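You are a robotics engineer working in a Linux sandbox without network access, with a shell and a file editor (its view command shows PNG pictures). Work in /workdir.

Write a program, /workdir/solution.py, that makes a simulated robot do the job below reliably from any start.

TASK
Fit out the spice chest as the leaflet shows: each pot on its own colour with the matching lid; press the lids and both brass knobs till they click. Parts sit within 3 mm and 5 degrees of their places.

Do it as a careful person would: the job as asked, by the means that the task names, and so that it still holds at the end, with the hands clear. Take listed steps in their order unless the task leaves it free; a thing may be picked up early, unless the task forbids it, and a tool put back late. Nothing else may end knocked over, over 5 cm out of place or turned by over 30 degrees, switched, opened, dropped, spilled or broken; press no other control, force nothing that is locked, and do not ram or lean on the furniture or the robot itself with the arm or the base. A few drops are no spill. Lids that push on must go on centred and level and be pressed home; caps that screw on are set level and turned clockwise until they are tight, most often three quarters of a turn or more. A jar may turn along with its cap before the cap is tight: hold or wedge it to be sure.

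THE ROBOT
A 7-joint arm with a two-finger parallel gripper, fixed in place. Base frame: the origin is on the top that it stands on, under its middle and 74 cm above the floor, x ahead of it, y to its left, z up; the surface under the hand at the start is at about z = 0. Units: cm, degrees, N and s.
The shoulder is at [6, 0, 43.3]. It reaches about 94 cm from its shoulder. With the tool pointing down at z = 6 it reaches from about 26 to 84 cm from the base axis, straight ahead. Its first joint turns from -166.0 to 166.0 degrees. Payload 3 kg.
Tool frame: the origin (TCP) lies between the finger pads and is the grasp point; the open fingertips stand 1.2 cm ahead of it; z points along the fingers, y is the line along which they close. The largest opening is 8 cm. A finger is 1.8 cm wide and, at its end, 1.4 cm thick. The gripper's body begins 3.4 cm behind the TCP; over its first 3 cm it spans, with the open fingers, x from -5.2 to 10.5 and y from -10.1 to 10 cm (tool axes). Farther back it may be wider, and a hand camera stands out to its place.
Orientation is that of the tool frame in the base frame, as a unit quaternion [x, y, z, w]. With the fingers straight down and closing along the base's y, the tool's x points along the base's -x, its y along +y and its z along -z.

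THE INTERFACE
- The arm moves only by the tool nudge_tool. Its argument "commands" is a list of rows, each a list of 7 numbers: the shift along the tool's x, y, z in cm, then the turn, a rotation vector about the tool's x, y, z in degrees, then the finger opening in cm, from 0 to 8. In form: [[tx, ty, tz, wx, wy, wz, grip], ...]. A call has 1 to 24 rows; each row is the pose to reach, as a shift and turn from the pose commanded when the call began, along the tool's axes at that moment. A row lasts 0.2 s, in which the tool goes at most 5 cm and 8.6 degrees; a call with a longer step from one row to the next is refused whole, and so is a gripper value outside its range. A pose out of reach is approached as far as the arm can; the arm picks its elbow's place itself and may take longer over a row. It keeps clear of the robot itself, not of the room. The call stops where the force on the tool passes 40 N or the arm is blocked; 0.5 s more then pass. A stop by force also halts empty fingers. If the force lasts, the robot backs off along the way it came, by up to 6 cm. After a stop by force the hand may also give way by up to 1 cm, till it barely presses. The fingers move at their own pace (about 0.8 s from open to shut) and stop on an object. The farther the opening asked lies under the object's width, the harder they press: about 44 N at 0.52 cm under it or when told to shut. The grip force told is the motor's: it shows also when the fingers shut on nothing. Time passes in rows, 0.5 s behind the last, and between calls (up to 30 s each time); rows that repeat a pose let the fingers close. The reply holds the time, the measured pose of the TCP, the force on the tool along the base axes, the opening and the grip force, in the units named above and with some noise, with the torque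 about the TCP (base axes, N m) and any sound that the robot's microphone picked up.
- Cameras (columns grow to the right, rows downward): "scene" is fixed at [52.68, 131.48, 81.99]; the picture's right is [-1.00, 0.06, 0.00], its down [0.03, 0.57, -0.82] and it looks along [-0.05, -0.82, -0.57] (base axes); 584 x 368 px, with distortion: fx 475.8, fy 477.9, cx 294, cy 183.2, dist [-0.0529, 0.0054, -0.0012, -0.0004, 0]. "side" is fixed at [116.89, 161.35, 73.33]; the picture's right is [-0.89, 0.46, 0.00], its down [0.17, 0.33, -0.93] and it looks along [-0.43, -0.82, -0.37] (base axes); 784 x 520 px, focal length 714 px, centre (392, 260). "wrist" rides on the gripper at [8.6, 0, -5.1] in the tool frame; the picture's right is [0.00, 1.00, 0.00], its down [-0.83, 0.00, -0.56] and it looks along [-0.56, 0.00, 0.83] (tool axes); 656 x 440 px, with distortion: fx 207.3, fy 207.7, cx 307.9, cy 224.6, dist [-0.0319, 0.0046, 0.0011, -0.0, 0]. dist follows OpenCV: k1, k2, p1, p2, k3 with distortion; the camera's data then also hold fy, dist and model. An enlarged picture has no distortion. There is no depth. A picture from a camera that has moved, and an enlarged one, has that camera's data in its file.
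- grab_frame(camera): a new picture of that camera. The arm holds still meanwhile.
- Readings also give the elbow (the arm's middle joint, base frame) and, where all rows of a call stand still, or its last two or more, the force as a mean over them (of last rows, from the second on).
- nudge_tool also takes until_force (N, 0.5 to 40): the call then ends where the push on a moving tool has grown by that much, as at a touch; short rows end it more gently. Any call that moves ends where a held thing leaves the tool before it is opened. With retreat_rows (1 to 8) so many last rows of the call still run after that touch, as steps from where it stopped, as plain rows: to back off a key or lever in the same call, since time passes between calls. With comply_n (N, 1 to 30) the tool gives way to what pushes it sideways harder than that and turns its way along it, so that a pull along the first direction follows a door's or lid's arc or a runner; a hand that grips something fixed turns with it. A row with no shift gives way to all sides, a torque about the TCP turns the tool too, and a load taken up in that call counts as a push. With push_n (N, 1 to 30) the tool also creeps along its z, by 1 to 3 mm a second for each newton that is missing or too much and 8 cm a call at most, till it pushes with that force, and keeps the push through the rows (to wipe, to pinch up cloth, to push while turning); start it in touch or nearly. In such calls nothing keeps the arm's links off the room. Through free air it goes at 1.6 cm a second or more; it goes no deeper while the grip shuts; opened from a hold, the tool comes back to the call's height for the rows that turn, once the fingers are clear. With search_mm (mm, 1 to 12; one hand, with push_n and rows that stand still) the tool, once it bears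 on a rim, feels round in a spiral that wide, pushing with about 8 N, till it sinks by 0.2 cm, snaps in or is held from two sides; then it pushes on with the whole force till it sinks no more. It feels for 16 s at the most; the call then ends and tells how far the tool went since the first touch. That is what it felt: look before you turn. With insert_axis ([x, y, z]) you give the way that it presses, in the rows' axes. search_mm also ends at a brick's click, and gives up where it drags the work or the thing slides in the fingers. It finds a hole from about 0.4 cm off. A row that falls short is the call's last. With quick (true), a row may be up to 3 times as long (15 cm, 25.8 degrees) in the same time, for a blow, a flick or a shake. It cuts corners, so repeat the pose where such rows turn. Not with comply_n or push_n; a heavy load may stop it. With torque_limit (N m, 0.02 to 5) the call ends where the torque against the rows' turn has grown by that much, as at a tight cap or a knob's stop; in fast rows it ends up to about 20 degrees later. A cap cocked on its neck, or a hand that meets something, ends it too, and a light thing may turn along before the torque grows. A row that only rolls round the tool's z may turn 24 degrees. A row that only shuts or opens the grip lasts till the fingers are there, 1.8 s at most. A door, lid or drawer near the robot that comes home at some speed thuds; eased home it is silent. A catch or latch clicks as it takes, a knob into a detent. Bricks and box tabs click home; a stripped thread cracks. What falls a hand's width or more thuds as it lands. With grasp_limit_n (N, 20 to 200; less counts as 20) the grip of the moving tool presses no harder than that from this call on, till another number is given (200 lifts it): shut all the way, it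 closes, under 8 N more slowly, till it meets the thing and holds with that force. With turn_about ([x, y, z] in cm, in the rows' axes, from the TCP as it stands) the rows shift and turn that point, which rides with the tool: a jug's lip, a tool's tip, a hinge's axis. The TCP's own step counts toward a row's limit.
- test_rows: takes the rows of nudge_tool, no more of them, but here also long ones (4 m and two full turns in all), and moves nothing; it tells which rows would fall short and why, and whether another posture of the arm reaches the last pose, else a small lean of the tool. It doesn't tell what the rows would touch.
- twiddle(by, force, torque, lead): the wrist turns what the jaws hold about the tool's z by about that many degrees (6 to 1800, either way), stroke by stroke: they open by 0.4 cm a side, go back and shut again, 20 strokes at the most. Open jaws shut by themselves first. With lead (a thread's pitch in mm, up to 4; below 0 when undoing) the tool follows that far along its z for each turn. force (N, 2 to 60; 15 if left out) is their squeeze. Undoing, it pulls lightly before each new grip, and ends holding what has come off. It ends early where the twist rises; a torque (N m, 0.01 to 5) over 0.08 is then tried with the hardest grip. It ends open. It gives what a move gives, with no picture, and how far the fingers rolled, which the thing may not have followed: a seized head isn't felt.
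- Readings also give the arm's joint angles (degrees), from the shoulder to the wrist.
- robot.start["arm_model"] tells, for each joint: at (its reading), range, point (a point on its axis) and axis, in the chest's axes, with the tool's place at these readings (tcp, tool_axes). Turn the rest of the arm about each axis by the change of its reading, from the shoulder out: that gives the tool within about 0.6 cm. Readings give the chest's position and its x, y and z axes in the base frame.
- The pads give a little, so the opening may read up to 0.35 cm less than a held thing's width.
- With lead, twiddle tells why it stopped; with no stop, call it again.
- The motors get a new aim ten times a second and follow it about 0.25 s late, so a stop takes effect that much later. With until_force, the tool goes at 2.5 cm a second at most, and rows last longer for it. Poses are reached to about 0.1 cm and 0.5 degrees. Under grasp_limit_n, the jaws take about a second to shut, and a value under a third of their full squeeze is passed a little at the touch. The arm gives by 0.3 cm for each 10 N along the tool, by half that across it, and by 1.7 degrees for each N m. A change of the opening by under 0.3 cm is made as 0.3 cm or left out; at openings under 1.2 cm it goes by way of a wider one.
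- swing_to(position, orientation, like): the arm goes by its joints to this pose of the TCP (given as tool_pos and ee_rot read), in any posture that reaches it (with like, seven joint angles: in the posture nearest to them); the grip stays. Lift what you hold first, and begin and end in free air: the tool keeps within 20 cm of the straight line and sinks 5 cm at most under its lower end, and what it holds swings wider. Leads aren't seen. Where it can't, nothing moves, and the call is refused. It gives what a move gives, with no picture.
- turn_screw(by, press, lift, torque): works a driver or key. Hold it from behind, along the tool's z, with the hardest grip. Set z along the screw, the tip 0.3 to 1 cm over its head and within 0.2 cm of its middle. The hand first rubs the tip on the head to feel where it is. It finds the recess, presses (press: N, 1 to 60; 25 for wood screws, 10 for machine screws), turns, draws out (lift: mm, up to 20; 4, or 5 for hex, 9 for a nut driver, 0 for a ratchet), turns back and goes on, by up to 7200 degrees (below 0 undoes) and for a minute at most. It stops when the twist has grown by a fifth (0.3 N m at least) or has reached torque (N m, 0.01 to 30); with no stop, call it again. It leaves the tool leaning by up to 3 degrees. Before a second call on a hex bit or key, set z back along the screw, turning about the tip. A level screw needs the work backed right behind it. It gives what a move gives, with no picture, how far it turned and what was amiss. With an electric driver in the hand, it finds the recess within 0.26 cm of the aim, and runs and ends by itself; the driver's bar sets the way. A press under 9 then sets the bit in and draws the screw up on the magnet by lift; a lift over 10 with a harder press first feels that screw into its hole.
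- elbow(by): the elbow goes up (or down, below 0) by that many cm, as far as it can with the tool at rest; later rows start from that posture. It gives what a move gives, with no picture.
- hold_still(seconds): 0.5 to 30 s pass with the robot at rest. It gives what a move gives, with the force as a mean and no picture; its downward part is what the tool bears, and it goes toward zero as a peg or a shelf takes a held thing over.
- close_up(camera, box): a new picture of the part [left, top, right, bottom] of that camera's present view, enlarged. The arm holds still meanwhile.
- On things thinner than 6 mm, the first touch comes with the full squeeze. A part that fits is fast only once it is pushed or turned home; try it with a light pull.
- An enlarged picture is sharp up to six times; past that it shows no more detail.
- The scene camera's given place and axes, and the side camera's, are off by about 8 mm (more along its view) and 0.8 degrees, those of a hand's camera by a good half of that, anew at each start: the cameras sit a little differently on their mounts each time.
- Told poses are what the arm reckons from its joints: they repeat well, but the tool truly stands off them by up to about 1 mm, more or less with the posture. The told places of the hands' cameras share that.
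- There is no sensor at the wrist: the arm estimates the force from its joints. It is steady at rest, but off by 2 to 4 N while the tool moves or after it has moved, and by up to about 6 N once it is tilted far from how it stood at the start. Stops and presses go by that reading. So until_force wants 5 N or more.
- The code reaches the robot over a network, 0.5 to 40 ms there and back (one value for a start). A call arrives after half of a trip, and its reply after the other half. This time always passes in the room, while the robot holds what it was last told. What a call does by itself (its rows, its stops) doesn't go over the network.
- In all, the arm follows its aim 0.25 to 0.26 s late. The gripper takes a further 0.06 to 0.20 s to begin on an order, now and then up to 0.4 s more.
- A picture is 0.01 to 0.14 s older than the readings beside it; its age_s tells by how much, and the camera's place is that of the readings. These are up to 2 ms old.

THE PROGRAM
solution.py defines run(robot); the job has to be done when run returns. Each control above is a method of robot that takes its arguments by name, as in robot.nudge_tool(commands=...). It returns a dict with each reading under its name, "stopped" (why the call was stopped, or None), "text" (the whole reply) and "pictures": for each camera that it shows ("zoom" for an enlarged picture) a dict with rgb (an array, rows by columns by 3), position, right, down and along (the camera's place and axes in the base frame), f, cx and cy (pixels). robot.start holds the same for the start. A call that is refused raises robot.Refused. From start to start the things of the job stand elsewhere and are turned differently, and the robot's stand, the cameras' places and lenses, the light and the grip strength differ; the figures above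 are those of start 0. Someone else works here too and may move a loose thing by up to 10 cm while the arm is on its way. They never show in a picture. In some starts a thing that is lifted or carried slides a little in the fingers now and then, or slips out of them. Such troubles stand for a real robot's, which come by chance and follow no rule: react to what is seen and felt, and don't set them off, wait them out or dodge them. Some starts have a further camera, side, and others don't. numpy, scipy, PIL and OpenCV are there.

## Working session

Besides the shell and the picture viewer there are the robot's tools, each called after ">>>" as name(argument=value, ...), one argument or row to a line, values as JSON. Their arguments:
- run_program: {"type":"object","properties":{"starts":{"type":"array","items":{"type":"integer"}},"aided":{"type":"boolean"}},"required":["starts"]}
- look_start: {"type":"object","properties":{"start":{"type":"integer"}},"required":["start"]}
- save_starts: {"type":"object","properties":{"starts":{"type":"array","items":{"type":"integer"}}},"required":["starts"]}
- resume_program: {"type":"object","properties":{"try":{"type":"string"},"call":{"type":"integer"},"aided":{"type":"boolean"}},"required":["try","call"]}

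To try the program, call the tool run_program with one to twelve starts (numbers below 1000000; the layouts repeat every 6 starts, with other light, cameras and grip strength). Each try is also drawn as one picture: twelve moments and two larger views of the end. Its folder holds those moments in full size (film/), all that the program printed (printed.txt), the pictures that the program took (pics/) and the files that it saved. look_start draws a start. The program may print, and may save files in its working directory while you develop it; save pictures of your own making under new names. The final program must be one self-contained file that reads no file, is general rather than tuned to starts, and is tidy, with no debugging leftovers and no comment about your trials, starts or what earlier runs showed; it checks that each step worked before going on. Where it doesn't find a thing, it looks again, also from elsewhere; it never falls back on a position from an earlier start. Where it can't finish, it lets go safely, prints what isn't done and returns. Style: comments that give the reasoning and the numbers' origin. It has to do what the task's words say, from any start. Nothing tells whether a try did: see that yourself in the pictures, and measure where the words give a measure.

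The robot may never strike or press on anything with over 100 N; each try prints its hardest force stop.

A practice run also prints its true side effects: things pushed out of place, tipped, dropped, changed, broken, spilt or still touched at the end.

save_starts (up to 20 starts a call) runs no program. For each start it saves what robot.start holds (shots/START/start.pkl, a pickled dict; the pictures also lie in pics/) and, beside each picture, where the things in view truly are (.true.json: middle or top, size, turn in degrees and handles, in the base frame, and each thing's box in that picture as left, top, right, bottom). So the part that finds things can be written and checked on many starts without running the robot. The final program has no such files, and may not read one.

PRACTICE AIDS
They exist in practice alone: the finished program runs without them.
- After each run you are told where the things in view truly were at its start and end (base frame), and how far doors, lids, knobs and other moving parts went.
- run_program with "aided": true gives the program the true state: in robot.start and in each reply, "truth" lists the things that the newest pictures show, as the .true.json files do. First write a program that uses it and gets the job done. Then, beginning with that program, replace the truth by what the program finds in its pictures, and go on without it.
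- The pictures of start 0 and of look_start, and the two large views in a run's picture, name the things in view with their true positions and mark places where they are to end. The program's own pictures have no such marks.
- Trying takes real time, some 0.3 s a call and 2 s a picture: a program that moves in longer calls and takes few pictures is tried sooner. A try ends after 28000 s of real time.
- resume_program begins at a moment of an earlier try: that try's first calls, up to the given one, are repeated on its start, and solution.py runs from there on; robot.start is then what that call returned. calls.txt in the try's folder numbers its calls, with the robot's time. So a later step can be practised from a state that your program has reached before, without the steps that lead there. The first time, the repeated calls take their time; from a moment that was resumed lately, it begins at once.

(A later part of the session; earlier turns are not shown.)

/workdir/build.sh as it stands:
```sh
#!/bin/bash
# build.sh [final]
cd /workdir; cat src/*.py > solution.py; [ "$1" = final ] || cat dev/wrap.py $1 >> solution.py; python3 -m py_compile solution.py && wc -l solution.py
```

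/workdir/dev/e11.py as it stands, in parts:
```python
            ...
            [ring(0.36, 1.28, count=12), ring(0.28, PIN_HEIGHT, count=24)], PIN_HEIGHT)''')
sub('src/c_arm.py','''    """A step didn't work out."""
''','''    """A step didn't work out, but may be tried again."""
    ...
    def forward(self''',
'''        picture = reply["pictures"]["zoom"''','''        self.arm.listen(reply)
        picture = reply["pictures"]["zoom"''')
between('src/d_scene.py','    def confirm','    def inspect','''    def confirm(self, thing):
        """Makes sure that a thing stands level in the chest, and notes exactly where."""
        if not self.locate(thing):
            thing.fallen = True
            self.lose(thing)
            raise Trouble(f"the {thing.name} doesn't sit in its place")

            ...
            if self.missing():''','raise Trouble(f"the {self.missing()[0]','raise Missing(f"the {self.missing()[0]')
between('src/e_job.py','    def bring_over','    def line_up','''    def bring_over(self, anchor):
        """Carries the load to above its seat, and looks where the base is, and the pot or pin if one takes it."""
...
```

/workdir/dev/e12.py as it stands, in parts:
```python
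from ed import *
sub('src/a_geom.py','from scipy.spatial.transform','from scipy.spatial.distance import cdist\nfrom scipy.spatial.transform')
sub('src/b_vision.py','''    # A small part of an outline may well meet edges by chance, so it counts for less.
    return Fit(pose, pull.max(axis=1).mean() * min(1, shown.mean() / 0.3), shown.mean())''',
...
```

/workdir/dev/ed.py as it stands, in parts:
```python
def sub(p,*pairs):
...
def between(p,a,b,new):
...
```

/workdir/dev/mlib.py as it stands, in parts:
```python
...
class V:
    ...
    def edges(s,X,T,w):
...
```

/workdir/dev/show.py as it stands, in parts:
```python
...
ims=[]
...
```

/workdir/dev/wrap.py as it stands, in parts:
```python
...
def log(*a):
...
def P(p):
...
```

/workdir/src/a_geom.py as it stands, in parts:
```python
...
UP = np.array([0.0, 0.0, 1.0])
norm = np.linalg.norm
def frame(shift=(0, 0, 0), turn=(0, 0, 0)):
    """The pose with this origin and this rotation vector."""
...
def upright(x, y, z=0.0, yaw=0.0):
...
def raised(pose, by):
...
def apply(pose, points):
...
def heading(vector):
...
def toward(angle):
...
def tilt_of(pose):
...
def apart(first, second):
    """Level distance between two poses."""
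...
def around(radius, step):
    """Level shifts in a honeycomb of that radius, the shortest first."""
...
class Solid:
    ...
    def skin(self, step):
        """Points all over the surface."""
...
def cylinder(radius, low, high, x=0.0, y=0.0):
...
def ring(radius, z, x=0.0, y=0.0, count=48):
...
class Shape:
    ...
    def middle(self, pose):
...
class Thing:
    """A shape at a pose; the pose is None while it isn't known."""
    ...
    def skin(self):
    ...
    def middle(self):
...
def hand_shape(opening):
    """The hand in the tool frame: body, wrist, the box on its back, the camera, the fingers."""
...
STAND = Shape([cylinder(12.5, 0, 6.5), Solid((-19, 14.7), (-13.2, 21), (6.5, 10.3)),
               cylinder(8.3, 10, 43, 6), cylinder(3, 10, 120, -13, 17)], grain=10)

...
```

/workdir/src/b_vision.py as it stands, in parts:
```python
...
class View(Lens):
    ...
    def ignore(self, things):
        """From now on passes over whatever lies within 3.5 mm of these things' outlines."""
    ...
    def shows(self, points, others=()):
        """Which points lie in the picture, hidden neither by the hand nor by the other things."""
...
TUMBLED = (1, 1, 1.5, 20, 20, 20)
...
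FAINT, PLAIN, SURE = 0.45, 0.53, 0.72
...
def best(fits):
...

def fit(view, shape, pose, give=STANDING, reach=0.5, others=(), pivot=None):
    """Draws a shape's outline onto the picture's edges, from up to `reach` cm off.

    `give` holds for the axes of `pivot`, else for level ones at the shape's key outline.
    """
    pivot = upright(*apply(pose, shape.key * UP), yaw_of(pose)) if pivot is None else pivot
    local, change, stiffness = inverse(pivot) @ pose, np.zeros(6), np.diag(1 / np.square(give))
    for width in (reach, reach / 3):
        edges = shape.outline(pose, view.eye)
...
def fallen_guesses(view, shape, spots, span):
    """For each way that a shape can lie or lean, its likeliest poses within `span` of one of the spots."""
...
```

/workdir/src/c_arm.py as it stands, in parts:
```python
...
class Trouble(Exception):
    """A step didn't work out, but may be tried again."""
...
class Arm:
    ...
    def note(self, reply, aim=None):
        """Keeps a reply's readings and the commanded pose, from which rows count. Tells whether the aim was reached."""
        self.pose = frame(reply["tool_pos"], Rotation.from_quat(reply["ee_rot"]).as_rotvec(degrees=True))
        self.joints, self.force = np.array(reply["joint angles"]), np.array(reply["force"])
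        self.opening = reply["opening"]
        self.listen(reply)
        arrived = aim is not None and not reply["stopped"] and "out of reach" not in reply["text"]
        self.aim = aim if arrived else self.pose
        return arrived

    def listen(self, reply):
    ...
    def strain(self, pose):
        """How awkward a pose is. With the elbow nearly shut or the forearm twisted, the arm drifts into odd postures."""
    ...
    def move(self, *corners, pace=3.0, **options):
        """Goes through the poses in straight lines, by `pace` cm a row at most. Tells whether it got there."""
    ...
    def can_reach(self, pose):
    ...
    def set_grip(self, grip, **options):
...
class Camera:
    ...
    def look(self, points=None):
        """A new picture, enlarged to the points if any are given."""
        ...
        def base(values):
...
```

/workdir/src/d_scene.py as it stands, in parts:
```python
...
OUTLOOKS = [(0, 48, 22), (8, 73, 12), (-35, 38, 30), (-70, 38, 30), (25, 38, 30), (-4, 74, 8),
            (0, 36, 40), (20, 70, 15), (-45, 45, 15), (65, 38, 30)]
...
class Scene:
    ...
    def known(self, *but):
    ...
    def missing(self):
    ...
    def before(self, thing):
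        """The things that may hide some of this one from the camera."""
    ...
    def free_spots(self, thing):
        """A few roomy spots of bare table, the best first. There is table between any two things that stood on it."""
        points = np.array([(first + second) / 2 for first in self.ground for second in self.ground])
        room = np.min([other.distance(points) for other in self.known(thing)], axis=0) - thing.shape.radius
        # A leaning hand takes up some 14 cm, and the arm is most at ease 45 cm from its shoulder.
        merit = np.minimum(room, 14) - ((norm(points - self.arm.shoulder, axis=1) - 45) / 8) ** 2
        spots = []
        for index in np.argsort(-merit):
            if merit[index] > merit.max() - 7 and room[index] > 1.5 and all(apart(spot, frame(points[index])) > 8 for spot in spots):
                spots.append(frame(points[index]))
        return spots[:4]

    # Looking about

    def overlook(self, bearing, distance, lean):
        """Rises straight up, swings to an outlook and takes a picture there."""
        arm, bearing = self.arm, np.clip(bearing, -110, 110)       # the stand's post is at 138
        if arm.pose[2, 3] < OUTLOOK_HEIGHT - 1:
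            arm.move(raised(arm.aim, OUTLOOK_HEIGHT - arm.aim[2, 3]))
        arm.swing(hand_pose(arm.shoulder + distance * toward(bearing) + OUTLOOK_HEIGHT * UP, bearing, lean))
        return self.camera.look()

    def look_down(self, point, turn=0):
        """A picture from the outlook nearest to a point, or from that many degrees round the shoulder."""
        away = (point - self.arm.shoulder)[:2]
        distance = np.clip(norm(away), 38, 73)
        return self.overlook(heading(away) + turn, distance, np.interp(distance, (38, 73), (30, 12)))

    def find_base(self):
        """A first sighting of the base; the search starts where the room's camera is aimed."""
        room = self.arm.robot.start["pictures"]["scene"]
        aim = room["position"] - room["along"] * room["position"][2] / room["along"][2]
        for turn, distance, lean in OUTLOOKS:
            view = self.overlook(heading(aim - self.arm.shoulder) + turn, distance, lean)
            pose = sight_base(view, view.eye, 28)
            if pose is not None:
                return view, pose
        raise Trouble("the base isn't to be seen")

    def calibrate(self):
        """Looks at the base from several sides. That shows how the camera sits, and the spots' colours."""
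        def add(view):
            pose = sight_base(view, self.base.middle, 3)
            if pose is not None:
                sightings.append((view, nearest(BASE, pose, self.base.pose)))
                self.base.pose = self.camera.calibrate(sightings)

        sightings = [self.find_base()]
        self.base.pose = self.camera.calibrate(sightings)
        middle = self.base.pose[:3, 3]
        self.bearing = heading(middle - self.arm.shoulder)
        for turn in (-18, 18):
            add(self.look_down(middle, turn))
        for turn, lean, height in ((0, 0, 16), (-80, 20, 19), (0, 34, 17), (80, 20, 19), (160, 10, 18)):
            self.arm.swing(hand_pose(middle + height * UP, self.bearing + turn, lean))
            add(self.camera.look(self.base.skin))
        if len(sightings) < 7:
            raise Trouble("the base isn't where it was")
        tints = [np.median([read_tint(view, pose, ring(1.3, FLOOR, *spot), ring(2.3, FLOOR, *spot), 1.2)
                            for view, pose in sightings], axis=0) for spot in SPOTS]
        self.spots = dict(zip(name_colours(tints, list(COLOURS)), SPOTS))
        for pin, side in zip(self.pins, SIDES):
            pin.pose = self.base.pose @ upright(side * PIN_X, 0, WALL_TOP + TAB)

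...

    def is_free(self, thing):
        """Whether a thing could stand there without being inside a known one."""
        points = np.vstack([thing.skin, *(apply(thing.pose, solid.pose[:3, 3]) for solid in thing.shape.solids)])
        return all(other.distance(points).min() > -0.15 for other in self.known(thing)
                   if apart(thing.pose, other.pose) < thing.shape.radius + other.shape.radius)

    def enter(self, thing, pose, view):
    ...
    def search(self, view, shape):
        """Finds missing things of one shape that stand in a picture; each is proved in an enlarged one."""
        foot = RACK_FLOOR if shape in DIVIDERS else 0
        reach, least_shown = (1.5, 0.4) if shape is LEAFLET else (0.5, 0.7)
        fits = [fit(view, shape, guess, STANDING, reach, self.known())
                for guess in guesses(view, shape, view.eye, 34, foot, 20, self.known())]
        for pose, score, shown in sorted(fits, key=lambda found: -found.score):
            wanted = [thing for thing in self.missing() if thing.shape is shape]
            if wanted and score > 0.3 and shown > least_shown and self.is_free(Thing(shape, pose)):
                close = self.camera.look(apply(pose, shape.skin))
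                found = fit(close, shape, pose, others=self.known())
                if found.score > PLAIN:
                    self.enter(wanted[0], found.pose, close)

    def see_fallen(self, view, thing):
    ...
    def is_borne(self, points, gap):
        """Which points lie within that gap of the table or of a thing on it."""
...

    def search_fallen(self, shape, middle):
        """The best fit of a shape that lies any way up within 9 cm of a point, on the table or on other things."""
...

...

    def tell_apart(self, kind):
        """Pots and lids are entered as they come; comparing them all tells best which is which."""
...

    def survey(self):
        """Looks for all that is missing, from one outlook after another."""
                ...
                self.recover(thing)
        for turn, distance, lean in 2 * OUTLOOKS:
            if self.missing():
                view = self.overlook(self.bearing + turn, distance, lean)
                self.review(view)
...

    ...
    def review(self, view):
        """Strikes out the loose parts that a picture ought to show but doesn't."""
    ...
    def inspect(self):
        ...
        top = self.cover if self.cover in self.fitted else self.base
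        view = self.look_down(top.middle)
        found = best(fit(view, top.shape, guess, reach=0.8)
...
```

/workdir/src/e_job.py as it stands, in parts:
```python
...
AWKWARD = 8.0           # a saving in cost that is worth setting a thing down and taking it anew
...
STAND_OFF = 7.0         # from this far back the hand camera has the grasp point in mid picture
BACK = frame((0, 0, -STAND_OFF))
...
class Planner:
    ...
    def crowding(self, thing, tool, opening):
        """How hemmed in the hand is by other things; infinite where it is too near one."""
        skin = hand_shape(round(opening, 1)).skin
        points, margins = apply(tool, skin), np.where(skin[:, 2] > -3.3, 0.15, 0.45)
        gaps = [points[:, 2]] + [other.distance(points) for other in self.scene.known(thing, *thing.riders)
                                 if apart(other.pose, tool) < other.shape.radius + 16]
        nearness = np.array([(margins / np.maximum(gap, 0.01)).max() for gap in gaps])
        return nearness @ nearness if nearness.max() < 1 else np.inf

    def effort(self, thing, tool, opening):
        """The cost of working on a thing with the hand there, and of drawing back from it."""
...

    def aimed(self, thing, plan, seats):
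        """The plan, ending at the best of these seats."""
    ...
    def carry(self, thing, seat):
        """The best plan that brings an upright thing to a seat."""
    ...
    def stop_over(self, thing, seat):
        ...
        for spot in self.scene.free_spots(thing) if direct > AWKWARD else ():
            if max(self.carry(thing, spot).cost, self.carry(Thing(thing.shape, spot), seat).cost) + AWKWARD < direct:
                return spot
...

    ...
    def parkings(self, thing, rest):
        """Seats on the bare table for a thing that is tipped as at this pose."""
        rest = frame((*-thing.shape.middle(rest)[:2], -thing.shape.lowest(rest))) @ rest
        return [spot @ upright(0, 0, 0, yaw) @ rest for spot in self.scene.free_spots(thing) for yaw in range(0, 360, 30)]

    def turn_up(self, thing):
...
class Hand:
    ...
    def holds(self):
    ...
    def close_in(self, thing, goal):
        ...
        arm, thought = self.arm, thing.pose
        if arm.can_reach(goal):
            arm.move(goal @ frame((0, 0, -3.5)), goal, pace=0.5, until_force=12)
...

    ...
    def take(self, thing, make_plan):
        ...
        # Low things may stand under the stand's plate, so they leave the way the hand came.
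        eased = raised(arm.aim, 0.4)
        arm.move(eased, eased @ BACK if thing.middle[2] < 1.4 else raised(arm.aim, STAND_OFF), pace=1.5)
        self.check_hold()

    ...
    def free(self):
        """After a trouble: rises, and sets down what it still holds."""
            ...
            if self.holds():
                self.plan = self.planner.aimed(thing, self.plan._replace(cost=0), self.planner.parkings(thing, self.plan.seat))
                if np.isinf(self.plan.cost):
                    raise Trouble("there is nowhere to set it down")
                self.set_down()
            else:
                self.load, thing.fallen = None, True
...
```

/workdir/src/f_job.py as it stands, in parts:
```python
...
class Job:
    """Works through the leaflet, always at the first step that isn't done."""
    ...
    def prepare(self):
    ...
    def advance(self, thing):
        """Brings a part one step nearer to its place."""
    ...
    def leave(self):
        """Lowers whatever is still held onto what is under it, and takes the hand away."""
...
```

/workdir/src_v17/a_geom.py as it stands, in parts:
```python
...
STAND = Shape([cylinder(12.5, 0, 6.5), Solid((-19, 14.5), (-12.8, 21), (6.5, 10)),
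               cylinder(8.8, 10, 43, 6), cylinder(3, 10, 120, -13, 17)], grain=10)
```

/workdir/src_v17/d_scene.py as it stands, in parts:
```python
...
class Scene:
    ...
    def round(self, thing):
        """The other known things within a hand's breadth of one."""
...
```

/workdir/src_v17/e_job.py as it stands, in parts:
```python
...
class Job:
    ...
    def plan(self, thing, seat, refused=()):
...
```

```bash
cd /workdir; ./lg 16 | grep -B14 -A12 "TROUBLE first knob the arm" | ./sh 170; echo; ./lg 19 | tail -42 | ./sh 150
```

```text
 #670 swing 0 (24.37 -7.75 10.05 y-15.1 l48.0) F [0.0 0.5 0.5] op 3.23 0.1 [-20 24 0 155 -5 49 0] 
 #671 swing 0 (21.71 -6.64 6.90 y-14.8 l48.0) F [1.3 0.1 2.8] op 3.23 0.0 [-20 30 -1 157 -6 41 1] 
 fit v323 locate KNOB (16.42 -5.12 0.00 y0.00 t0.0) s0.94 v1.00 d [-0.01 0.07 0. -0. -0. 0. ]
 #674 test every row is in reach
 #675 nudge 15 u12 (16.83 -5.17 2.42 y-14.8 l48.0) F [0.1 -0.3 1.7] op 3.23 0.0 
 fit v324 locate KNOB (16.43 -5.10 0.04 y0.00 t0.0) s0.92 v1.00 d [ 0.01 0.03 0.04 0.02 0.02 -0. ]
 #677 nudge 1 (16.83 -5.18 2.40 y-14.8 l48.0) F [0.0 -0.4 1.8] op 1.7 36.9 
 firm 0.39 0.90 loose 0.93 0.88 v325 SLID
HOLD [ 0.05 -0.01 0.21 0.13 0.13 0.14] (16.42 -5.09 0.07 y0.18 t0.3)
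 #679 nudge 6 (16.84 -5.18 2.40 y-14.8 l48.0) F [0.1 -0.2 1.8] op 1.7 37.1 {'out of reach approached as far as the arm can': "row 1 (row 1: the arm would meet the robot's
 firm 0.93 0.88 loose 0.93 0.88 v326 
HOLD [ 0.06 -0.01 0.22 0.14 0.13 0.15] (16.42 -5.09 0.08 y0.19 t0.3)
 way 10
 #681 swing 0 (24.99 -9.04 10.07 y-14.8 l48.0) F [0.3 0.2 0.9] op 0.0 26.4 [-22 25 0 153 -7 50 0] the held thing left the tool; the commanded 
TROUBLE first knob the arm was stopped on its way (24.99 -9.04 10.07 y-14.8 l48.0) 0.0
 #682 nudge 8 (24.98 -9.04 17.12 y-14.8 l48.0) F [-0.4 -0.1 0.5] op 0.0 26.0 
 #683 nudge 5 (24.98 -9.03 31.07 y-14.8 l47.8) F [-0.5 -0.9 -0.3] op 0.0 26.4 
 #684 swing 0 (48.58 20.18 31.05 y25.4 l25.3) F [-2.0 -1.1 0.1] op 0.0 26.7 [ 24 10 2 121 0 74 0] 
 fit v327 inspect COVER (48.63 20.28 4.09 y44.99 t0.0) s0.78 v0.84 d [ 0.06 -0.03 -0. 0. 0. 0.02]
 fit v327 inspect COVER (48.63 20.28 4.09 y44.99 t0.0) s0.78 v0.84 d [ 0.06 -0.03 -0. 0. 0. -0.01]
 fit v327 inspect COVER (47.22 18.88 4.09 y45.03 t0.0) s0.47 v0.89 d [ 0.2 -0.02 -0. 0. 0. 2.53]
 fit v327 inspect COVER (40.51 12.16 4.09 y44.94 t0.0) s0.39 v1.00 d [ 0.03 -0.04 -0. 0. 0. 2.44]
 fit v328 locate COVER (48.61 20.29 4.09 y44.97 t0.0) s0.87 v0.83 d [-0.01 0.02 -0. -0. 0. -0.03]
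 #687 swing 0 (40.32 -16.45 31.00 y-25.6 l30.0) F [-1.8 0.0 0.4] op 0.0 26.4 [-15 0 -11 136 0 74 0] 
 fit v331 fit_fallen KNOB (31.11 -11.15 0.89 y164.41 t89.9) s0.66 v1.00 d [-0.09 0.01 -0.02 0.05 0.03 -0.01]
 fit v331 fit_fallen KNOB (29.61 -10.74 0.84 y164.64 t89.5) s0.63 v1.00 d [ 0.03 0. 0. 0.19 -0.13 0. ]
 same 0.66 turned 0.63

 fit v39 locate LONG (20.99 -41.37 0.50 y2.41 t0.0) s0.86 v1.00 d [-0.01 -0.02 0. -0. 0. 0.03]
 #56 test every row is in reach
 #57 nudge 16 u12 (22.36 -41.10 3.49 y-177.4 l0.1) F [-0.3 -0.3 1.7] op 2.01 0.0 
 fit v40 locate LONG (21.01 -41.37 0.51 y2.39 t0.2) s0.88 v1.00 d [ 0.02 0.01 0.01 -0.22 0.06 -0.02]
 #59 nudge 1 (22.35 -41.09 3.49 y-177.4 l0.1) F [-0.3 -0.3 1.7] op 0.44 28.9 
 near -0.08 far 0.01 score 0.95 v41
HOLD [ 0.03 0.04 -0.01 0. 0. 0.11] (21.03 -41.41 0.51 y2.53 t4.1)
 #62 nudge 6 (22.35 -41.10 10.49 y-177.5 l0.1) F [0.4 -1.4 -1.0] op 0.44 28.9 
 near -0.11 far 0.03 score 0.91 v43
HOLD [ 0.03 0.04 -0.04 -0. 0. -0.07] (21.03 -41.41 7.54 y2.59 t4.0)
 way 0
 #65 swing 0 (39.07 -20.59 14.18 y1.0 l-0.0) F [-0.1 -1.1 0.2] op 0.41 29.1 [-33 15 1 156 -2 8 -32] 
 near -0.05 far -0.49 score 0.84 v45
HOLD [ 0.01 -0.05 0.47 0. 0. -0.22] (40.43 -20.61 10.71 y-178.75 t0.0)
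TROUBLE long divider it has slid in the fingers (39.07 -20.59 14.18 y1.0 l-0.0) 0.41
 #68 nudge 7 (39.07 -20.59 21.12 y1.0 l-0.0) F [0.4 0.7 -1.0] op 0.41 28.8 
TROUBLE long divider there is nowhere to set it down (39.07 -20.59 21.12 y1.0 l-0.0) 0.41
 #69 nudge 1 (39.06 -20.62 21.16 y0.9 l0.0) F [0.0 1.1 -1.8] op 0.41 28.5 
Traceback (most recent call last):
 File "solution.py" line 1764 in run
 try: _run(_R)
 ~~~~^^^^
 File "solution.py" line 1711 in run
 job.work()
 ~~~~~~~~^^
 File "solution.py" line 1681 in work
 self.hand.free()
 ~~~~~~~~~~~~~~^^
 File "solution.py" line 1583 in free
 self.plan = self.planner.aimed(thing self.plan._replace(cost=0) self.planner.parkings(thing self.plan.seat))
 ~~~~~~~~~~~~~~~~~~~~~^^^^^^^^^^^^^^^^^^^^^^^
 File "solution.py" line 1347 in parkings
 rest = frame((*-thing.shape.middle(rest)[:2] -thing.shape.lowest(rest))) @ rest
 ~~~~~~~~~~~~~~~~~~^^^^^^
 File "solution.py" line 191 in middle
 return apply(pose self.height / 2 * UP)
 File "solution.py" line 49 in apply
 return np.asarray(points float) @ pose[:3 :3].T + pose[:3 3]
 ~~~~^^^^^^^^
TypeError: 'NoneType' object is not subscriptable

real 91 cpu 17 views 47
```

```bash
cd /workdir; ./lg 21 | grep -E "PLAN.*knob|TROUBLE|test would" | ./sh 190
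```

```text
PLAN first knob (26.07 -15.82 -0.00 y0.00 t0.0) 3.4 (53.67 0.58 0.00 y30.00 t0.0) (53.80 0.54 2.23 y-15.0 l28.0) (26.17 -15.92 2.23 y-45.0 l28.0)
PLAN first knob (53.74 0.59 0.00 y30.00 t0.0) 9.3 (38.84 12.63 4.59 y-78.51 t0.0) (38.83 12.62 6.59 y41.5 l-3.0) (53.75 0.58 2.00 y150.0 l-3.0)
PLAN second knob (16.89 6.72 -0.00 y-0.00 t0.0) 8.9 (57.57 29.19 4.59 y26.49 t0.0) (57.72 29.32 6.83 y41.5 l42.0) (17.09 6.77 2.24 y15.0 l42.0)
 #652 test would fall short: row 1 (row 1: the arm would meet the robot's body; short by 1.6 cm and 0.0 degrees; no clear posture reaches the last pose from here
PLAN second knob (16.96 6.71 0.00 y-0.00 t0.0) 9.1 (57.57 29.19 4.59 y41.49 t0.0) (57.72 29.32 6.83 y41.5 l42.0) (17.16 6.71 2.24 y-0.0 l42.0)
 #657 test would fall short: row 1 (row 1: the arm would meet the robot's body; short by 1.8 cm and 0.0 degrees; no clear posture reaches the last pose from here
PLAN second knob (16.94 6.70 0.00 y0.00 t0.0) 10.9 (57.57 29.19 4.59 y56.49 t0.0) (57.72 29.32 6.83 y41.5 l42.0) (17.13 6.64 2.24 y-15.0 l42.0)
 #662 test would fall short: row 1 (row 1: the arm would meet the robot's body; short by 1.5 cm and 0.0 degrees; no clear posture reaches the last pose from here
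PLAN second knob (16.94 6.68 0.00 y0.00 t0.0) 18.7 (57.57 29.19 4.59 y26.49 t0.0) (57.72 29.32 6.83 y41.5 l42.0) (17.14 6.73 2.24 y15.0 l42.0)
 #667 test would fall short: row 1 (row 1: the arm would meet the robot's body; short by 1.8 cm and 0.0 degrees; no clear posture reaches the last pose from here
TROUBLE second knob the fingers can't get round it (21.61 7.96 7.43 y15.0 l41.9) 3.21
PLAN second knob (16.92 6.71 0.00 y0.00 t0.0) 6.9 (53.67 0.58 0.00 y-15.00 t0.0) (53.89 0.58 2.22 y0.0 l48.0) (17.14 6.77 2.22 y15.0 l48.0)
PLAN second knob (53.70 0.70 0.00 y-15.03 t0.0) 3.5 (57.63 29.21 4.59 y41.40 t0.0) (57.74 29.30 6.82 y41.4 l28.0) (53.84 0.66 2.23 y-15.0 l28.0)
```

```bash
cd /workdir/dev && python3 show.py 3 0.66 19:43r,44r,45r,46r 16:330r,331; cd ..; ./lg 16 | grep -A14 "same 0.66 turned" | ./sh 150 | grep -v inspect;  ./lg 16 | grep -B3 -A1 "TROUBLE first short" | ./sh; ./lg 16 | grep -A60 "TROUBLE yellow" | grep -E "TROUBLE|FALLEN|PLAN|same" | ./sh
```

```text
 same 0.66 turned 0.63
FALLEN (31.11 -11.15 0.85 y164.40 t90.0) s0.66 v1.00
 fit v334 fit_fallen KNOB (38.44 -13.41 0.18 y-146.1 l-87.5) s0.40 v0.56 d [ 0.33 0.19 -0.01 1.84 0.39 0.23]
 fit v334 fit_fallen KNOB (37.43 -14.67 0.13 y-142.38 t87.3) s0.47 v0.35 d [-0.38 -0.04 0.02 2.03 0.82 0.65]
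 same 0.40 turned 0.47
FALLEN (37.43 -14.67 0.17 y37.61 t90.0) s0.47 v0.35
 fit v338 fit_fallen KNOB (38.69 12.41 1.83 y-135.0 l-66.9) s0.56 v0.63 d [-0.31 0.21 0.03 -0.49 1.02 -0.43]
 fit v338 fit_fallen KNOB (37.84 11.37 0.66 y-136.19 t63.9) s0.82 v0.26 d [-0.1 0.06 0.05 -0.41 3.24 0.06]
 same 0.56 turned 0.82
FALLEN (37.84 11.37 0.66 y45.09 t63.9) s0.82 v0.26
TROUBLE first knob there is no room for the hand (40.32 -16.45 31.00 y-25.6 l30.0) 0.0
 #699 swing 0 (48.65 20.38 30.97 y25.4 l25.3) F [-1.9 -0.4 0.9] op 0.0 26.5 [ 23 11 2 121 0 74 0] 
 #119 nudge 6 (44.56 19.83 7.25 y134.8 l0.1) F [0.0 0.3 1.6] op 0.43 37.3 
 near -0.80 far 0.19 score 0.90 v69
HOLD [-0.22 0.11 -0.15 0. 0. -0.09] (46.22 18.01 4.41 y134.91 t0.1)
TROUBLE first short divider it has slid in the fingers (44.56 19.83 7.25 y134.8 l0.1) 0.43
 #122 nudge 8 (44.50 19.84 14.24 y134.8 l0.1) F [-1.7 0.0 -1.5] op 0.43 36.9 
TROUBLE yellow pot it slipped out of the fingers (50.89 17.94 16.87 y44.9 l-0.1) 0.0
 same 0.40 turned 0.36
FALLEN (47.07 13.05 5.28 y175.23 t11.7) s0.40 v0.23
 same 0.50 turned 0.47
FALLEN (50.89 28.50 4.27 y-120.33 t39.8) s0.50 v0.30
 same 0.40 turned 0.39
FALLEN (55.23 8.01 2.40 y131.82 t90.0) s0.40 v0.41
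 same 0.58 turned 0.49
FALLEN (45.91 13.43 12.64 y0.2 l0.0) s0.58 v0.35
 same 0.42 turned 0.43
FALLEN (52.44 40.96 3.69 y-102.87 t43.4) s0.42 v1.00
 same 0.88 turned 0.70
FALLEN (52.73 41.62 0.00 y-0.00 t0.0) s0.88 v1.00
PLAN yellow pot (52.73 41.62 0.00 y-0.00 t0.0) 1.2 (50.88 18.00 1.89 y-60.06 t0.0) (50.88 18.00 6.69 y44.9 l-0.0) (52.73 41.62 4.80 y105.0 l-0.0)
 same 0.90 turned 0.72
 same 0.84 turned 0.61
```

View /workdir/pics/a.png

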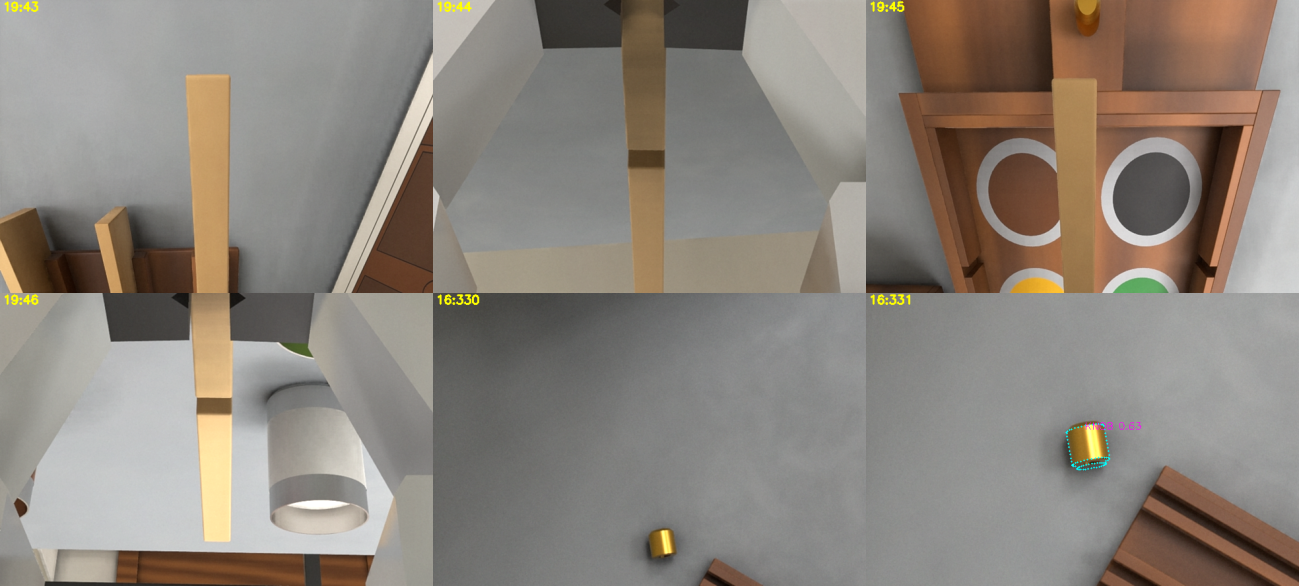

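```bash
cd /workdir; ./lg 16 | grep -B7 "TROUBLE yellow" | ./sh 200; ./lg 16 texts.txt | grep -A3 "^#681" | cut -c1-400; ./lg 16 texts.txt | grep -i "heard\|thud" | sort | uniq -c | cut -c1-200
```

```text
HOLD [ 0.06 0.14 0.07 0.29 -0.13 0. ] (52.86 41.50 -0.10 y-0.21 t0.1)
 #268 nudge 6 (53.03 41.53 9.08 y104.8 l0.1) F [-1.5 1.2 0.0] op 3.06 0.0 row 4: the held thing left the tool; the com 
 firm 0.26 0.72 loose 0.38 0.72 v141 
HOLD [-0.05 0.04 -0.02 -0.04 -0. 0. ] (52.97 41.56 4.30 y-0.21 t0.1)
 way 10
 #270 swing 0 (53.02 41.53 10.03 y104.8 l-0.0) F [-0.7 0.5 -0.3] op 0.0 27.9 [ 39 44 2 106 -3 30 -62] 
 #271 swing 0 (50.89 17.94 16.87 y44.9 l-0.1) F [-0.9 0.6 -0.6] op 0.0 27.5 [ 21 19 0 140 -1 21 -22] 
TROUBLE yellow pot it slipped out of the fingers (50.89 17.94 16.87 y44.9 l-0.1) 0.0
#681 time_s: 905.9
tool_pos: [24.99, -9.04, 10.07]
ee_rot: [0.118, 0.906, 0.052, -0.403]
force: [0.3, 0.2, 0.9]
      6 heard: snap
```

```bash
cd /workdir/dev && cat > /tmp/e.py <<'E'
import sys; sys.path.insert(0,'/workdir/dev')
from ed import *
sub('src/c_arm.py','''        self.listen(reply)
        arrived''','''        self.listen(reply)
        if "left the tool" in reply["text"]:       # the fingers may still be closing
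            self.opening = self.robot.hold_still(seconds=1.5)["opening"]
        arrived''')
sub('src/a_geom.py','cylinder(8.3, 10','cylinder(8.8, 10')
between('src/d_scene.py','    def search_fallen','    def tell_apart','''    def prove_fallen(self, shape, pose):
        """Fits a fallen shape anew in an enlarged picture. Known things lend no edges, and a half-hidden fit counts less."""
        thing = Thing(shape, pose)
        found = self.see_fallen(self.camera.look(thing.skin).ignore(self.known()), thing)
        log('FALLEN', P(found.pose), 's%.2f v%.2f' % found[1:])
        return discounted(found) if self.is_borne(apply(found.pose, shape.skin), 1.5).any() else best([])

    def search_fallen(self, shape, middle):
        """The best fit of a shape that lies any way up within 9 cm of a point, on the table or on other things."""
        spots = np.array([middle + shift + floor * UP for shift in around(6, 5.7) for floor in (0, 2.5, 5, 7.5)])
        view = self.camera.look(middle + ring(6 + 0.7 * shape.radius, 3)[:, :3]).ignore(self.known())
        found = best(discounted(fit(view, shape, pose, TUMBLED, 0.6, self.before(Thing(shape, pose))))
                     for pose in fallen_guesses(view, shape, spots[self.is_borne(spots, 2.4)], 3.3))
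        return self.prove_fallen(shape, found.pose) if found.score > 0.35 else found

    def recover(self, thing):
        """Looks for a thing round where it was lost, then everywhere. A find has to hold from a second outlook."""
        thing.fallen, middle = True, thing.lost_at * (1, 1, 0)
        for outlook in [self.outlook_at(middle, turn) for turn in (0, -20, 20)] + self.outlooks():
            view, found = self.overlook(*outlook), best([])
            self.review(view)
            for place in middle + around(120, 15):
                if found.score < SURE and norm((place - view.eye)[:2]) < 28 and view.shows(place[None])[0]:
                    found = best([found, self.search_fallen(thing.shape, place)])
            if found.score > FAINT:
                self.overlook(*max((self.outlook_at(found.pose[:3, 3], turn) for turn in (-8, 8)),
                                   key=lambda other: abs(other[0] - outlook[0])))
                found = self.prove_fallen(thing.shape, found.pose)
            if found.score > PLAIN:
                self.enter(thing, found.pose, self.camera.look(apply(found.pose, thing.shape.skin)))
                return

''')
between('src/d_scene.py','    def look_down','    def find_base','''    def outlook_at(self, point, turn=0):
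        """The outlook nearest to a point, or that many degrees round the shoulder from it."""
        away = (point - self.arm.shoulder)[:2]
        distance = np.clip(norm(away), 38, 73)
        return heading(away) + turn, distance, np.interp(distance, (38, 73), (30, 12))

    def outlooks(self):
        return [(self.bearing + turn, distance, lean) for turn, distance, lean in OUTLOOKS]

''')
sub('src/d_scene.py','''        for turn, distance, lean in OUTLOOKS:
            view = self.overlook(heading(aim - self.arm.shoulder) + turn, distance, lean)
''','''        self.bearing = heading(aim - self.arm.shoulder)
        for outlook in self.outlooks():
            view = self.overlook(*outlook)
''','add(self.look_down(middle, turn))','add(self.overlook(*self.outlook_at(middle, turn)))',
'''        for turn, distance, lean in 2 * OUTLOOKS:
            if self.missing():
                view = self.overlook(self.bearing + turn, distance, lean)''','''        for outlook in 2 * self.outlooks():
            if self.missing():
                view = self.overlook(*outlook)''','self.look_down(top.middle)','self.overlook(*self.outlook_at(top.middle))')
between('src/d_scene.py','        room = np.min([other','    # Looking about','''        room = np.min([other.distance(points) for other in self.known(thing)], axis=0)
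        # A leaning hand takes up some 16 cm, and the arm is most at ease 45 cm from its shoulder.
        merit = np.minimum(room, 16) - ((norm(points - self.arm.shoulder, axis=1) - 45) / 8) ** 2
        spots = []
        for index in np.argsort(-merit):
            if merit[index] > merit.max() - 7 and all(apart(spot, frame(points[index])) > 7 for spot in spots):
                spots.append(frame(points[index]))
        return spots[:5]

''')
sub('src/d_scene.py','''    def is_free(self, thing):
        """Whether a thing could stand there without being inside a known one."""
        points = np.vstack([thing.skin, *(apply(thing.pose, solid.pose[:3, 3]) for solid in thing.shape.solids)])
        return all(other.distance(points).min() > -0.15 for other in self.known(thing)
                   if apart(thing.pose, other.pose) < thing.shape.radius + other.shape.radius)
''','''    def has_room(self, thing, pose, gap):
        """Whether a thing at that pose would keep this far from all others."""
        points = apply(pose, [*thing.shape.skin, *(solid.pose[:3, 3] for solid in thing.shape.solids)])
        return all(other.distance(points).min() > gap for other in self.known(thing, *thing.riders)
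                   if apart(pose, other.pose) < thing.shape.radius + other.shape.radius + 6)
''','self.is_free(Thing(shape, pose))','self.has_room(wanted[0], pose, -0.15)')
sub('src/b_vision.py','''def fit(view''','''def discounted(found):
    """Where a shape may lie any way up, even half of its outline can meet edges by chance."""
    return found._replace(score=found.score * min(1, found.shown / 0.7) ** 0.7)


def fit(view''')
sub('src/d_scene.py',' Known things lend no edges, and a half-hidden fit counts less.',' The known things lend it no edges.')
between('src/e_job.py','        skin = hand_shape(round(opening, 1)).skin\n','    def effort','''        skin = hand_shape(round(opening, 1)).skin
        points, margins = apply(tool, skin), np.where(skin[:, 2] > -3.3, 0.15, 0.45)      # the fingers', the body's
        gaps = np.array([2 * points[:, 2]] + [other.distance(points) for other in self.scene.known(thing, *thing.riders)
                                              if apart(other.pose, tool) < other.shape.radius + 16])
        return ((margins / gaps).max(axis=1) ** 2).sum() if gaps.min() > 0.15 else np.inf

''')
sub('src/e_job.py','infinite where it is too near one."""','infinite where it is too near one. The table is known best."""',
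'''        return [spot @ upright(0, 0, 0, yaw) @ rest for spot in self.scene.free_spots(thing) for yaw in range(0, 360, 30)]
''','''        seats = [spot @ upright(0, 0, 0, yaw) @ rest for spot in self.scene.free_spots(thing) for yaw in range(0, 360, 30)]
        return [seat for seat in seats if self.scene.has_room(thing, seat, 2)]
''','''            if max(self.carry(thing, spot).cost, self.carry(Thing(thing.shape, spot), seat).cost) + AWKWARD < direct:''',
'''            legs = self.carry(thing, spot), self.carry(Thing(thing.shape, spot), seat)
            if max(leg.cost for leg in legs) + AWKWARD < direct and self.scene.has_room(thing, spot, 2):''',
'''        if arm.can_reach(goal):''','''        if arm.can_reach(goal @ frame(0.5 * UP)):          # with a little to spare''',
'''        eased = raised(arm.aim, 0.4)
        arm.move(eased, eased @ BACK if thing.middle[2] < 1.4 else raised(arm.aim, STAND_OFF), pace=1.5)''',
'''        arm.move(arm.aim @ BACK if thing.middle[2] < 1.4 else raised(arm.aim, STAND_OFF), pace=1.5)''',
'''                self.plan = self.planner.aimed(thing, self.plan._replace(cost=0), self.planner.parkings(thing, self.plan.seat))
                if np.isinf(self.plan.cost):
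                    raise Trouble("there is nowhere to set it down")
''','''                plan = self.planner.aimed(thing, self.plan._replace(cost=0), self.planner.parkings(thing, self.plan.seat))
                if np.isinf(plan.cost):
                    raise Trouble("there is nowhere to set it down")
                self.plan = plan
''')
E
python3 /tmp/e.py; cd ..; ./build.sh; ./lg 16 | grep -E "SEATED|PLAN.*knob" -A1 | grep -E "SEATED|#" | awk '{print $1,$2,$3}' | paste -sd' '
```

```text
1786 solution.py
SEATED long divider SEATED first short SEATED second short SEATED brown pot SEATED yellow pot SEATED red pot SEATED black pot SEATED green pot SEATED white pot SEATED brown lid SEATED brown lid SEATED yellow lid SEATED red lid SEATED black lid SEATED green lid SEATED white lid #629 nudge 6 SEATED cover [-0.05 #669 nudge 1
```

```bash
cd /workdir; for f in runs/01[5-9]_start*/log.txt runs/020*/log.txt; do awk -v f=$f '/^PLAN/{p=$2" "$3" "$4" "$5" "$6} /left the tool/{print substr(f,6,12),p,"->",$2,$4,$5,$6}' $f; done; cat dev/x20.py | head -20
```

```text
017_start0/l white pot (57.33 54.05 0.00 -> nudge (57.46 54.08 10.38
017_start0/l white pot (57.50 53.02 0.00 -> nudge (57.57 53.02 11.67
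017_start16/ red pot (73.14 36.18 -0.00 -> nudge (73.21 36.13 11.83
017_start7/l black pot (68.55 -9.92 0.00 -> nudge (68.50 -9.85 11.89
017_start7/l yellow lid (2.76 -25.96 0.00 -> swing (30.87 -32.24 13.16
017_start7/l first knob (-2.87 -21.58 -0.00 -> nudge (-3.89 -23.49 6.53
019_start0/l white pot (57.34 54.17 0.00 -> nudge (57.37 54.05 11.05
019_start0/l white pot (56.46 57.79 2.40 -> nudge (56.13 59.55 6.86
020_start16/ yellow pot (52.97 41.69 0.00 -> nudge (53.03 41.53 9.08
020_start16/ first knob (16.43 -5.19 -0.00 -> swing (24.99 -9.04 10.07
def _run(robot):
    r=robot.nudge_tool(commands=[[0,0,.6*k,0,0,0,6] for k in (1,2,3,4)])
    r=robot.nudge_tool(commands=[[0,0,0,0,0,0,0]]); robot.grab_frame(camera='wrist')
    r=robot.nudge_tool(commands=[[0,0,-1.4*k,0,0,0,0] for k in (1,2,3,4,5,5)]); print(r['opening'],r['stopped'],r['tool_pos']); robot.grab_frame(camera='wrist')
    r=robot.nudge_tool(commands=[[2*k,0,0,0,0,0,0] for k in range(1,9)]); print(r['opening'],r['stopped'],r['tool_pos']); robot.grab_frame(camera='wrist')
```

```bash
cd /workdir; cat > dev/x21.py <<'E'
KINDS='pot lid knob divider pot lid'.split()
def _run(robot):
    job=Job(robot); S,H,A=job.scene,job.hand,job.scene.arm
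    rng=np.random.default_rng(int(time.time()*1000)%100000)
    job.prepare(); S.survey(); used=[]
    for kind in KINDS:
        c=[t for t in job.order if kind in t.name and t not in used]; th=c[rng.integers(len(c))]; used.append(th)
        try:
            H.take(th,lambda:job.planner.carry(th,S.free_spots(th)[0]))
            for _ in range(60):
                g=frame(A.aim[:3,3]+3*toward(heading(S.base.middle-A.aim[:3,3])),rng.uniform(25,65)*toward(rng.uniform(0,360)))@frame(-A.aim[:3,3])@A.aim
                if job.planner.crowding(th,g,5)<.3 and A.strain(g)<3: A.move(g); break
            A.set_grip(H.plan.opening+.5); log('DROP',th.name,P(A.pose@H.hold)); A.set_grip(0)
        except job.troubles as e: log('XTROUBLE',th.name,e)
        shaken=True; res='FAIL'
        for go in range(9):
            try:
                if shaken: H.free(); shaken=False
                S.survey()
                if tilt_of(th.pose)<4: res='OK'; break
                job.advance(th)
            except job.troubles as e: log('TROUBLE',th.name,e); shaken=True
            except Missing as e: res='MISSING'; break
        log('RESULT',th.name,res,go,P(th.pose),'#%d'%robot.n)
        if H.holds(): job.leave()
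        for t in S.missing(): 
            S.things.remove(t)
            for k in (S.pots,S.lids):
                for c in [c for c in k if k[c] is t]: del k[c]
    job.leave()
E
./build.sh dev/x21.py
```

```text
1816 solution.py
```

>>> run_program(
  starts=[0,1,4,5],
  aided=true,
)

```text
start 0: the program ran to its end; ended at 267 s after 224 calls; force stops 0; side effects: none; picture: runs/021_start0/film.png
truly, at the start (base frame, cm): teak chest base middle [50.6, 21.3, 3.0], turned -138.0 degrees; long divider middle [49.4, -14.1, 2.1], turned -144.0 degrees; short divider middle [44.7, -7.6, 2.1], turned -144.0 degrees; short divider middle [47.0, -10.8, 2.1], turned -144.0 degrees; brown spice pot middle [83.3, 31.0, 2.5], turned -164.0 degrees; red spice pot middle [76.9, 23.7, 2.5], turned -171.0 degrees; yellow spice pot middle [59.3, 40.9, 2.5], turned -132.0 degrees; green spice pot middle [68.7, 30.7, 2.5], turned -132.0 degrees; black spice pot middle [67.2, 43.1, 2.5], turned -133.0 degrees; chest cover middle [63.6, 7.5, 3.9], turned -134.0 degrees; white spice pot middle [57.6, 54.1, 2.5], turned -165.0 degrees; red pot lid middle [21.1, 0.2, 1.1], turned -111.0 degrees; brown pot lid middle [29.5, 23.9, 1.1], turned -163.0 degrees; white pot lid middle [30.0, -2.4, 1.1], turned -136.0 degrees; green pot lid middle [26.7, 6.8, 1.1], turned -140.0 degrees; black pot lid middle [37.3, 5.7, 1.1], turned -169.0 degrees
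truly, at the end (base frame, cm): teak chest base middle [50.6, 21.3, 3.0], turned -138.0 degrees; long divider middle [48.6, -11.6, 1.5], turned -144.0 degrees; short divider middle [44.6, -7.5, 2.1], turned -144.0 degrees; short divider middle [46.9, -10.7, 2.1], turned -144.0 degrees; brown spice pot middle [83.3, 31.0, 2.5], turned -164.0 degrees; red spice pot middle [76.9, 23.7, 2.5], turned -171.0 degrees; yellow spice pot middle [59.6, 41.2, 2.5], turned -131.0 degrees; green spice pot middle [68.7, 30.7, 2.5], turned -132.0 degrees; black spice pot middle [67.2, 43.1, 2.5], turned -133.0 degrees; chest cover middle [63.6, 7.5, 3.9], turned -134.0 degrees; white spice pot middle [59.5, 46.5, 2.5], turned -164.0 degrees; red pot lid middle [21.1, 0.2, 1.1], turned -111.0 degrees; brown pot lid middle [31.1, 23.0, 1.1], turned 159.0 degrees; white pot lid middle [30.0, -2.4, 1.1], turned -136.0 degrees; green pot lid middle [26.7, 6.7, 1.1], turned -140.0 degrees; black pot lid middle [34.0, 8.3, 1.1], turned -147.0 degrees

start 1: the program ran to its end; ended at 294 s after 242 calls; force stops 0; side effects: none; picture: runs/021_start1/film.png
truly, at the start (base frame, cm): teak chest base middle [40.4, -20.5, 3.0], turned -179.0 degrees; long divider middle [21.1, -41.3, 2.1], turned -178.0 degrees; short divider middle [20.7, -33.3, 2.1], turned -178.0 degrees; short divider middle [20.9, -37.3, 2.1], turned -178.0 degrees; brown spice pot middle [78.9, -31.6, 2.5], turned -164.0 degrees; red spice pot middle [69.9, -31.3, 2.5], turned -166.0 degrees; yellow spice pot middle [56.0, -3.0, 2.5], turned -161.0 degrees; green spice pot middle [60.8, -16.1, 2.5], turned 178.0 degrees; black spice pot middle [68.7, -9.9, 2.5], turned -179.0 degrees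; chest cover middle [50.7, -38.2, 3.9], turned 180.0 degrees; white spice pot middle [79.6, -15.2, 2.5], turned 153.0 degrees; red pot lid middle [17.1, -6.3, 1.1], turned -171.0 degrees; brown pot lid middle [28.5, -5.9, 1.1], turned 174.0 degrees; white pot lid middle [10.6, -27.4, 1.1], turned -167.0 degrees; green pot lid middle [17.7, -14.6, 1.1], turned -143.0 degrees; black pot lid middle [20.8, -23.9, 1.1], turned -174.0 degrees
truly, at the end (base frame, cm): teak chest base middle [40.4, -20.5, 3.0], turned -179.0 degrees; long divider middle [22.8, -39.6, 1.4], turned -177.0 degrees; short divider middle [20.7, -33.2, 2.1], turned -177.0 degrees; short divider middle [20.7, -37.1, 2.1], turned -177.0 degrees; brown spice pot middle [78.9, -31.6, 2.5], turned -164.0 degrees; red spice pot middle [69.9, -31.3, 2.5], turned -166.0 degrees; yellow spice pot middle [53.2, -5.3, 2.5], turned -140.0 degrees; green spice pot middle [56.8, -16.8, 2.5], turned 149.0 degrees; black spice pot middle [68.7, -9.9, 2.5], turned -179.0 degrees; chest cover middle [50.7, -38.2, 3.9], turned 180.0 degrees; white spice pot middle [79.6, -15.2, 2.5], turned 153.0 degrees; red pot lid middle [17.1, -6.3, 1.1], turned -171.0 degrees; brown pot lid middle [28.5, -5.9, 1.1], turned 174.0 degrees; white pot lid middle [14.2, -27.7, 1.1], turned -146.0 degrees; green pot lid middle [21.0, -16.6, 1.1], turned -146.0 degrees; black pot lid middle [20.8, -23.9, 1.1], turned -174.0 degrees

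start 4: the program ran to its end; ended at 219 s after 188 calls; force stops 0; side effects: none; picture: runs/021_start4/film.png
truly, at the start (base frame, cm): teak chest base middle [48.8, 20.3, 3.0], turned -135.0 degrees; long divider middle [42.1, -13.3, 2.1], turned -145.0 degrees; short divider middle [37.5, -6.7, 2.1], turned -145.0 degrees; short divider middle [39.8, -10.0, 2.1], turned -145.0 degrees; brown spice pot middle [77.8, 45.1, 2.5], turned -119.0 degrees; red spice pot middle [73.4, 36.3, 2.5], turned -104.0 degrees; yellow spice pot middle [53.1, 41.7, 2.5], turned -144.0 degrees; green spice pot middle [59.4, 38.0, 2.5], turned -135.0 degrees; black spice pot middle [67.0, 41.4, 2.5], turned -138.0 degrees; chest cover middle [63.3, 10.5, 3.9], turned -139.0 degrees; white spice pot middle [64.1, 50.7, 2.5], turned -133.0 degrees; red pot lid middle [18.6, 14.1, 1.1], turned -167.0 degrees; brown pot lid middle [35.6, 26.8, 1.1], turned -168.0 degrees; white pot lid middle [32.6, 0.2, 1.1], turned -130.0 degrees; green pot lid middle [24.9, 3.2, 1.1], turned -113.0 degrees; black pot lid middle [39.3, 4.2, 1.1], turned -132.0 degrees
truly, at the end (base frame, cm): teak chest base middle [48.8, 20.3, 3.0], turned -135.0 degrees; long divider middle [42.1, -13.3, 2.1], turned -145.0 degrees; short divider middle [37.5, -6.7, 2.1], turned -145.0 degrees; short divider middle [39.0, -1.3, 0.3], turned -153.0 degrees; brown spice pot middle [77.8, 45.1, 2.5], turned -119.0 degrees; red spice pot middle [73.4, 36.3, 2.5], turned -104.0 degrees; yellow spice pot middle [53.1, 41.7, 2.5], turned -144.0 degrees; green spice pot middle [58.6, 39.8, 2.5], turned -136.0 degrees; black spice pot middle [63.1, 32.3, 2.5], turned 143.0 degrees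; chest cover middle [63.3, 10.5, 3.9], turned -139.0 degrees; white spice pot middle [64.1, 50.7, 2.5], turned -133.0 degrees; red pot lid middle [26.8, 14.4, 1.1], turned -143.0 degrees; brown pot lid middle [35.4, 27.8, 1.1], turned 170.0 degrees; white pot lid middle [32.6, 0.2, 1.1], turned -130.0 degrees; green pot lid middle [24.9, 3.2, 1.1], turned -113.0 degrees; black pot lid middle [39.3, 4.2, 1.1], turned -132.0 degrees

start 5: the program ran to its end; ended at 541 s after 376 calls; force stops 1, the hardest at 40 N; side effects: none; picture: runs/021_start5/film.png
truly, at the start (base frame, cm): teak chest base middle [50.2, -18.6, 3.0], turned 172.0 degrees; long divider middle [21.8, -40.3, 2.1], turned -176.0 degrees; short divider middle [21.2, -32.4, 2.1], turned -176.0 degrees; short divider middle [21.5, -36.3, 2.1], turned -176.0 degrees; brown spice pot middle [82.3, -26.1, 2.5], turned 176.0 degrees; red spice pot middle [76.1, -35.4, 2.5], turned -160.0 degrees; yellow spice pot middle [69.5, -8.9, 2.5], turned -171.0 degrees; green spice pot middle [72.5, -24.1, 2.5], turned 179.0 degrees; black spice pot middle [78.5, -11.7, 2.5], turned -160.0 degrees; chest cover middle [54.4, -38.8, 3.9], turned 171.0 degrees; white spice pot middle [86.9, -5.5, 2.5], turned -176.0 degrees; red pot lid middle [23.1, -7.7, 1.1], turned -169.0 degrees; brown pot lid middle [38.4, -3.2, 1.1], turned -143.0 degrees; white pot lid middle [22.6, -25.3, 1.1], turned -164.0 degrees; green pot lid middle [22.9, -15.9, 1.1], turned 164.0 degrees; black pot lid middle [29.8, -22.9, 1.1], turned 180.0 degrees
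truly, at the end (base frame, cm): teak chest base middle [50.2, -18.6, 3.0], turned 172.0 degrees; long divider middle [25.3, -37.7, 1.5], turned -176.0 degrees; short divider middle [21.2, -32.4, 2.1], turned -176.0 degrees; short divider middle [21.5, -36.2, 2.1], turned -176.0 degrees; brown spice pot middle [82.3, -26.1, 2.5], turned 176.0 degrees; red spice pot middle [76.1, -35.4, 2.5], turned -160.0 degrees; yellow spice pot middle [69.5, -8.9, 2.5], turned -171.0 degrees; green spice pot middle [72.5, -24.1, 2.5], turned 179.0 degrees; black spice pot middle [78.7, -10.4, 2.5], turned -165.0 degrees; chest cover middle [54.4, -38.8, 3.9], turned 171.0 degrees; white spice pot middle [49.2, -1.6, 2.5], turned -28.0 degrees; red pot lid middle [23.1, -7.7, 1.1], turned -169.0 degrees; brown pot lid middle [38.4, -3.2, 1.1], turned -143.0 degrees; white pot lid middle [22.6, -25.3, 1.1], turned -164.0 degrees; green pot lid middle [29.0, -17.2, 1.1], turned 166.0 degrees; black pot lid middle [29.8, -22.9, 1.1], turned 180.0 degrees
```

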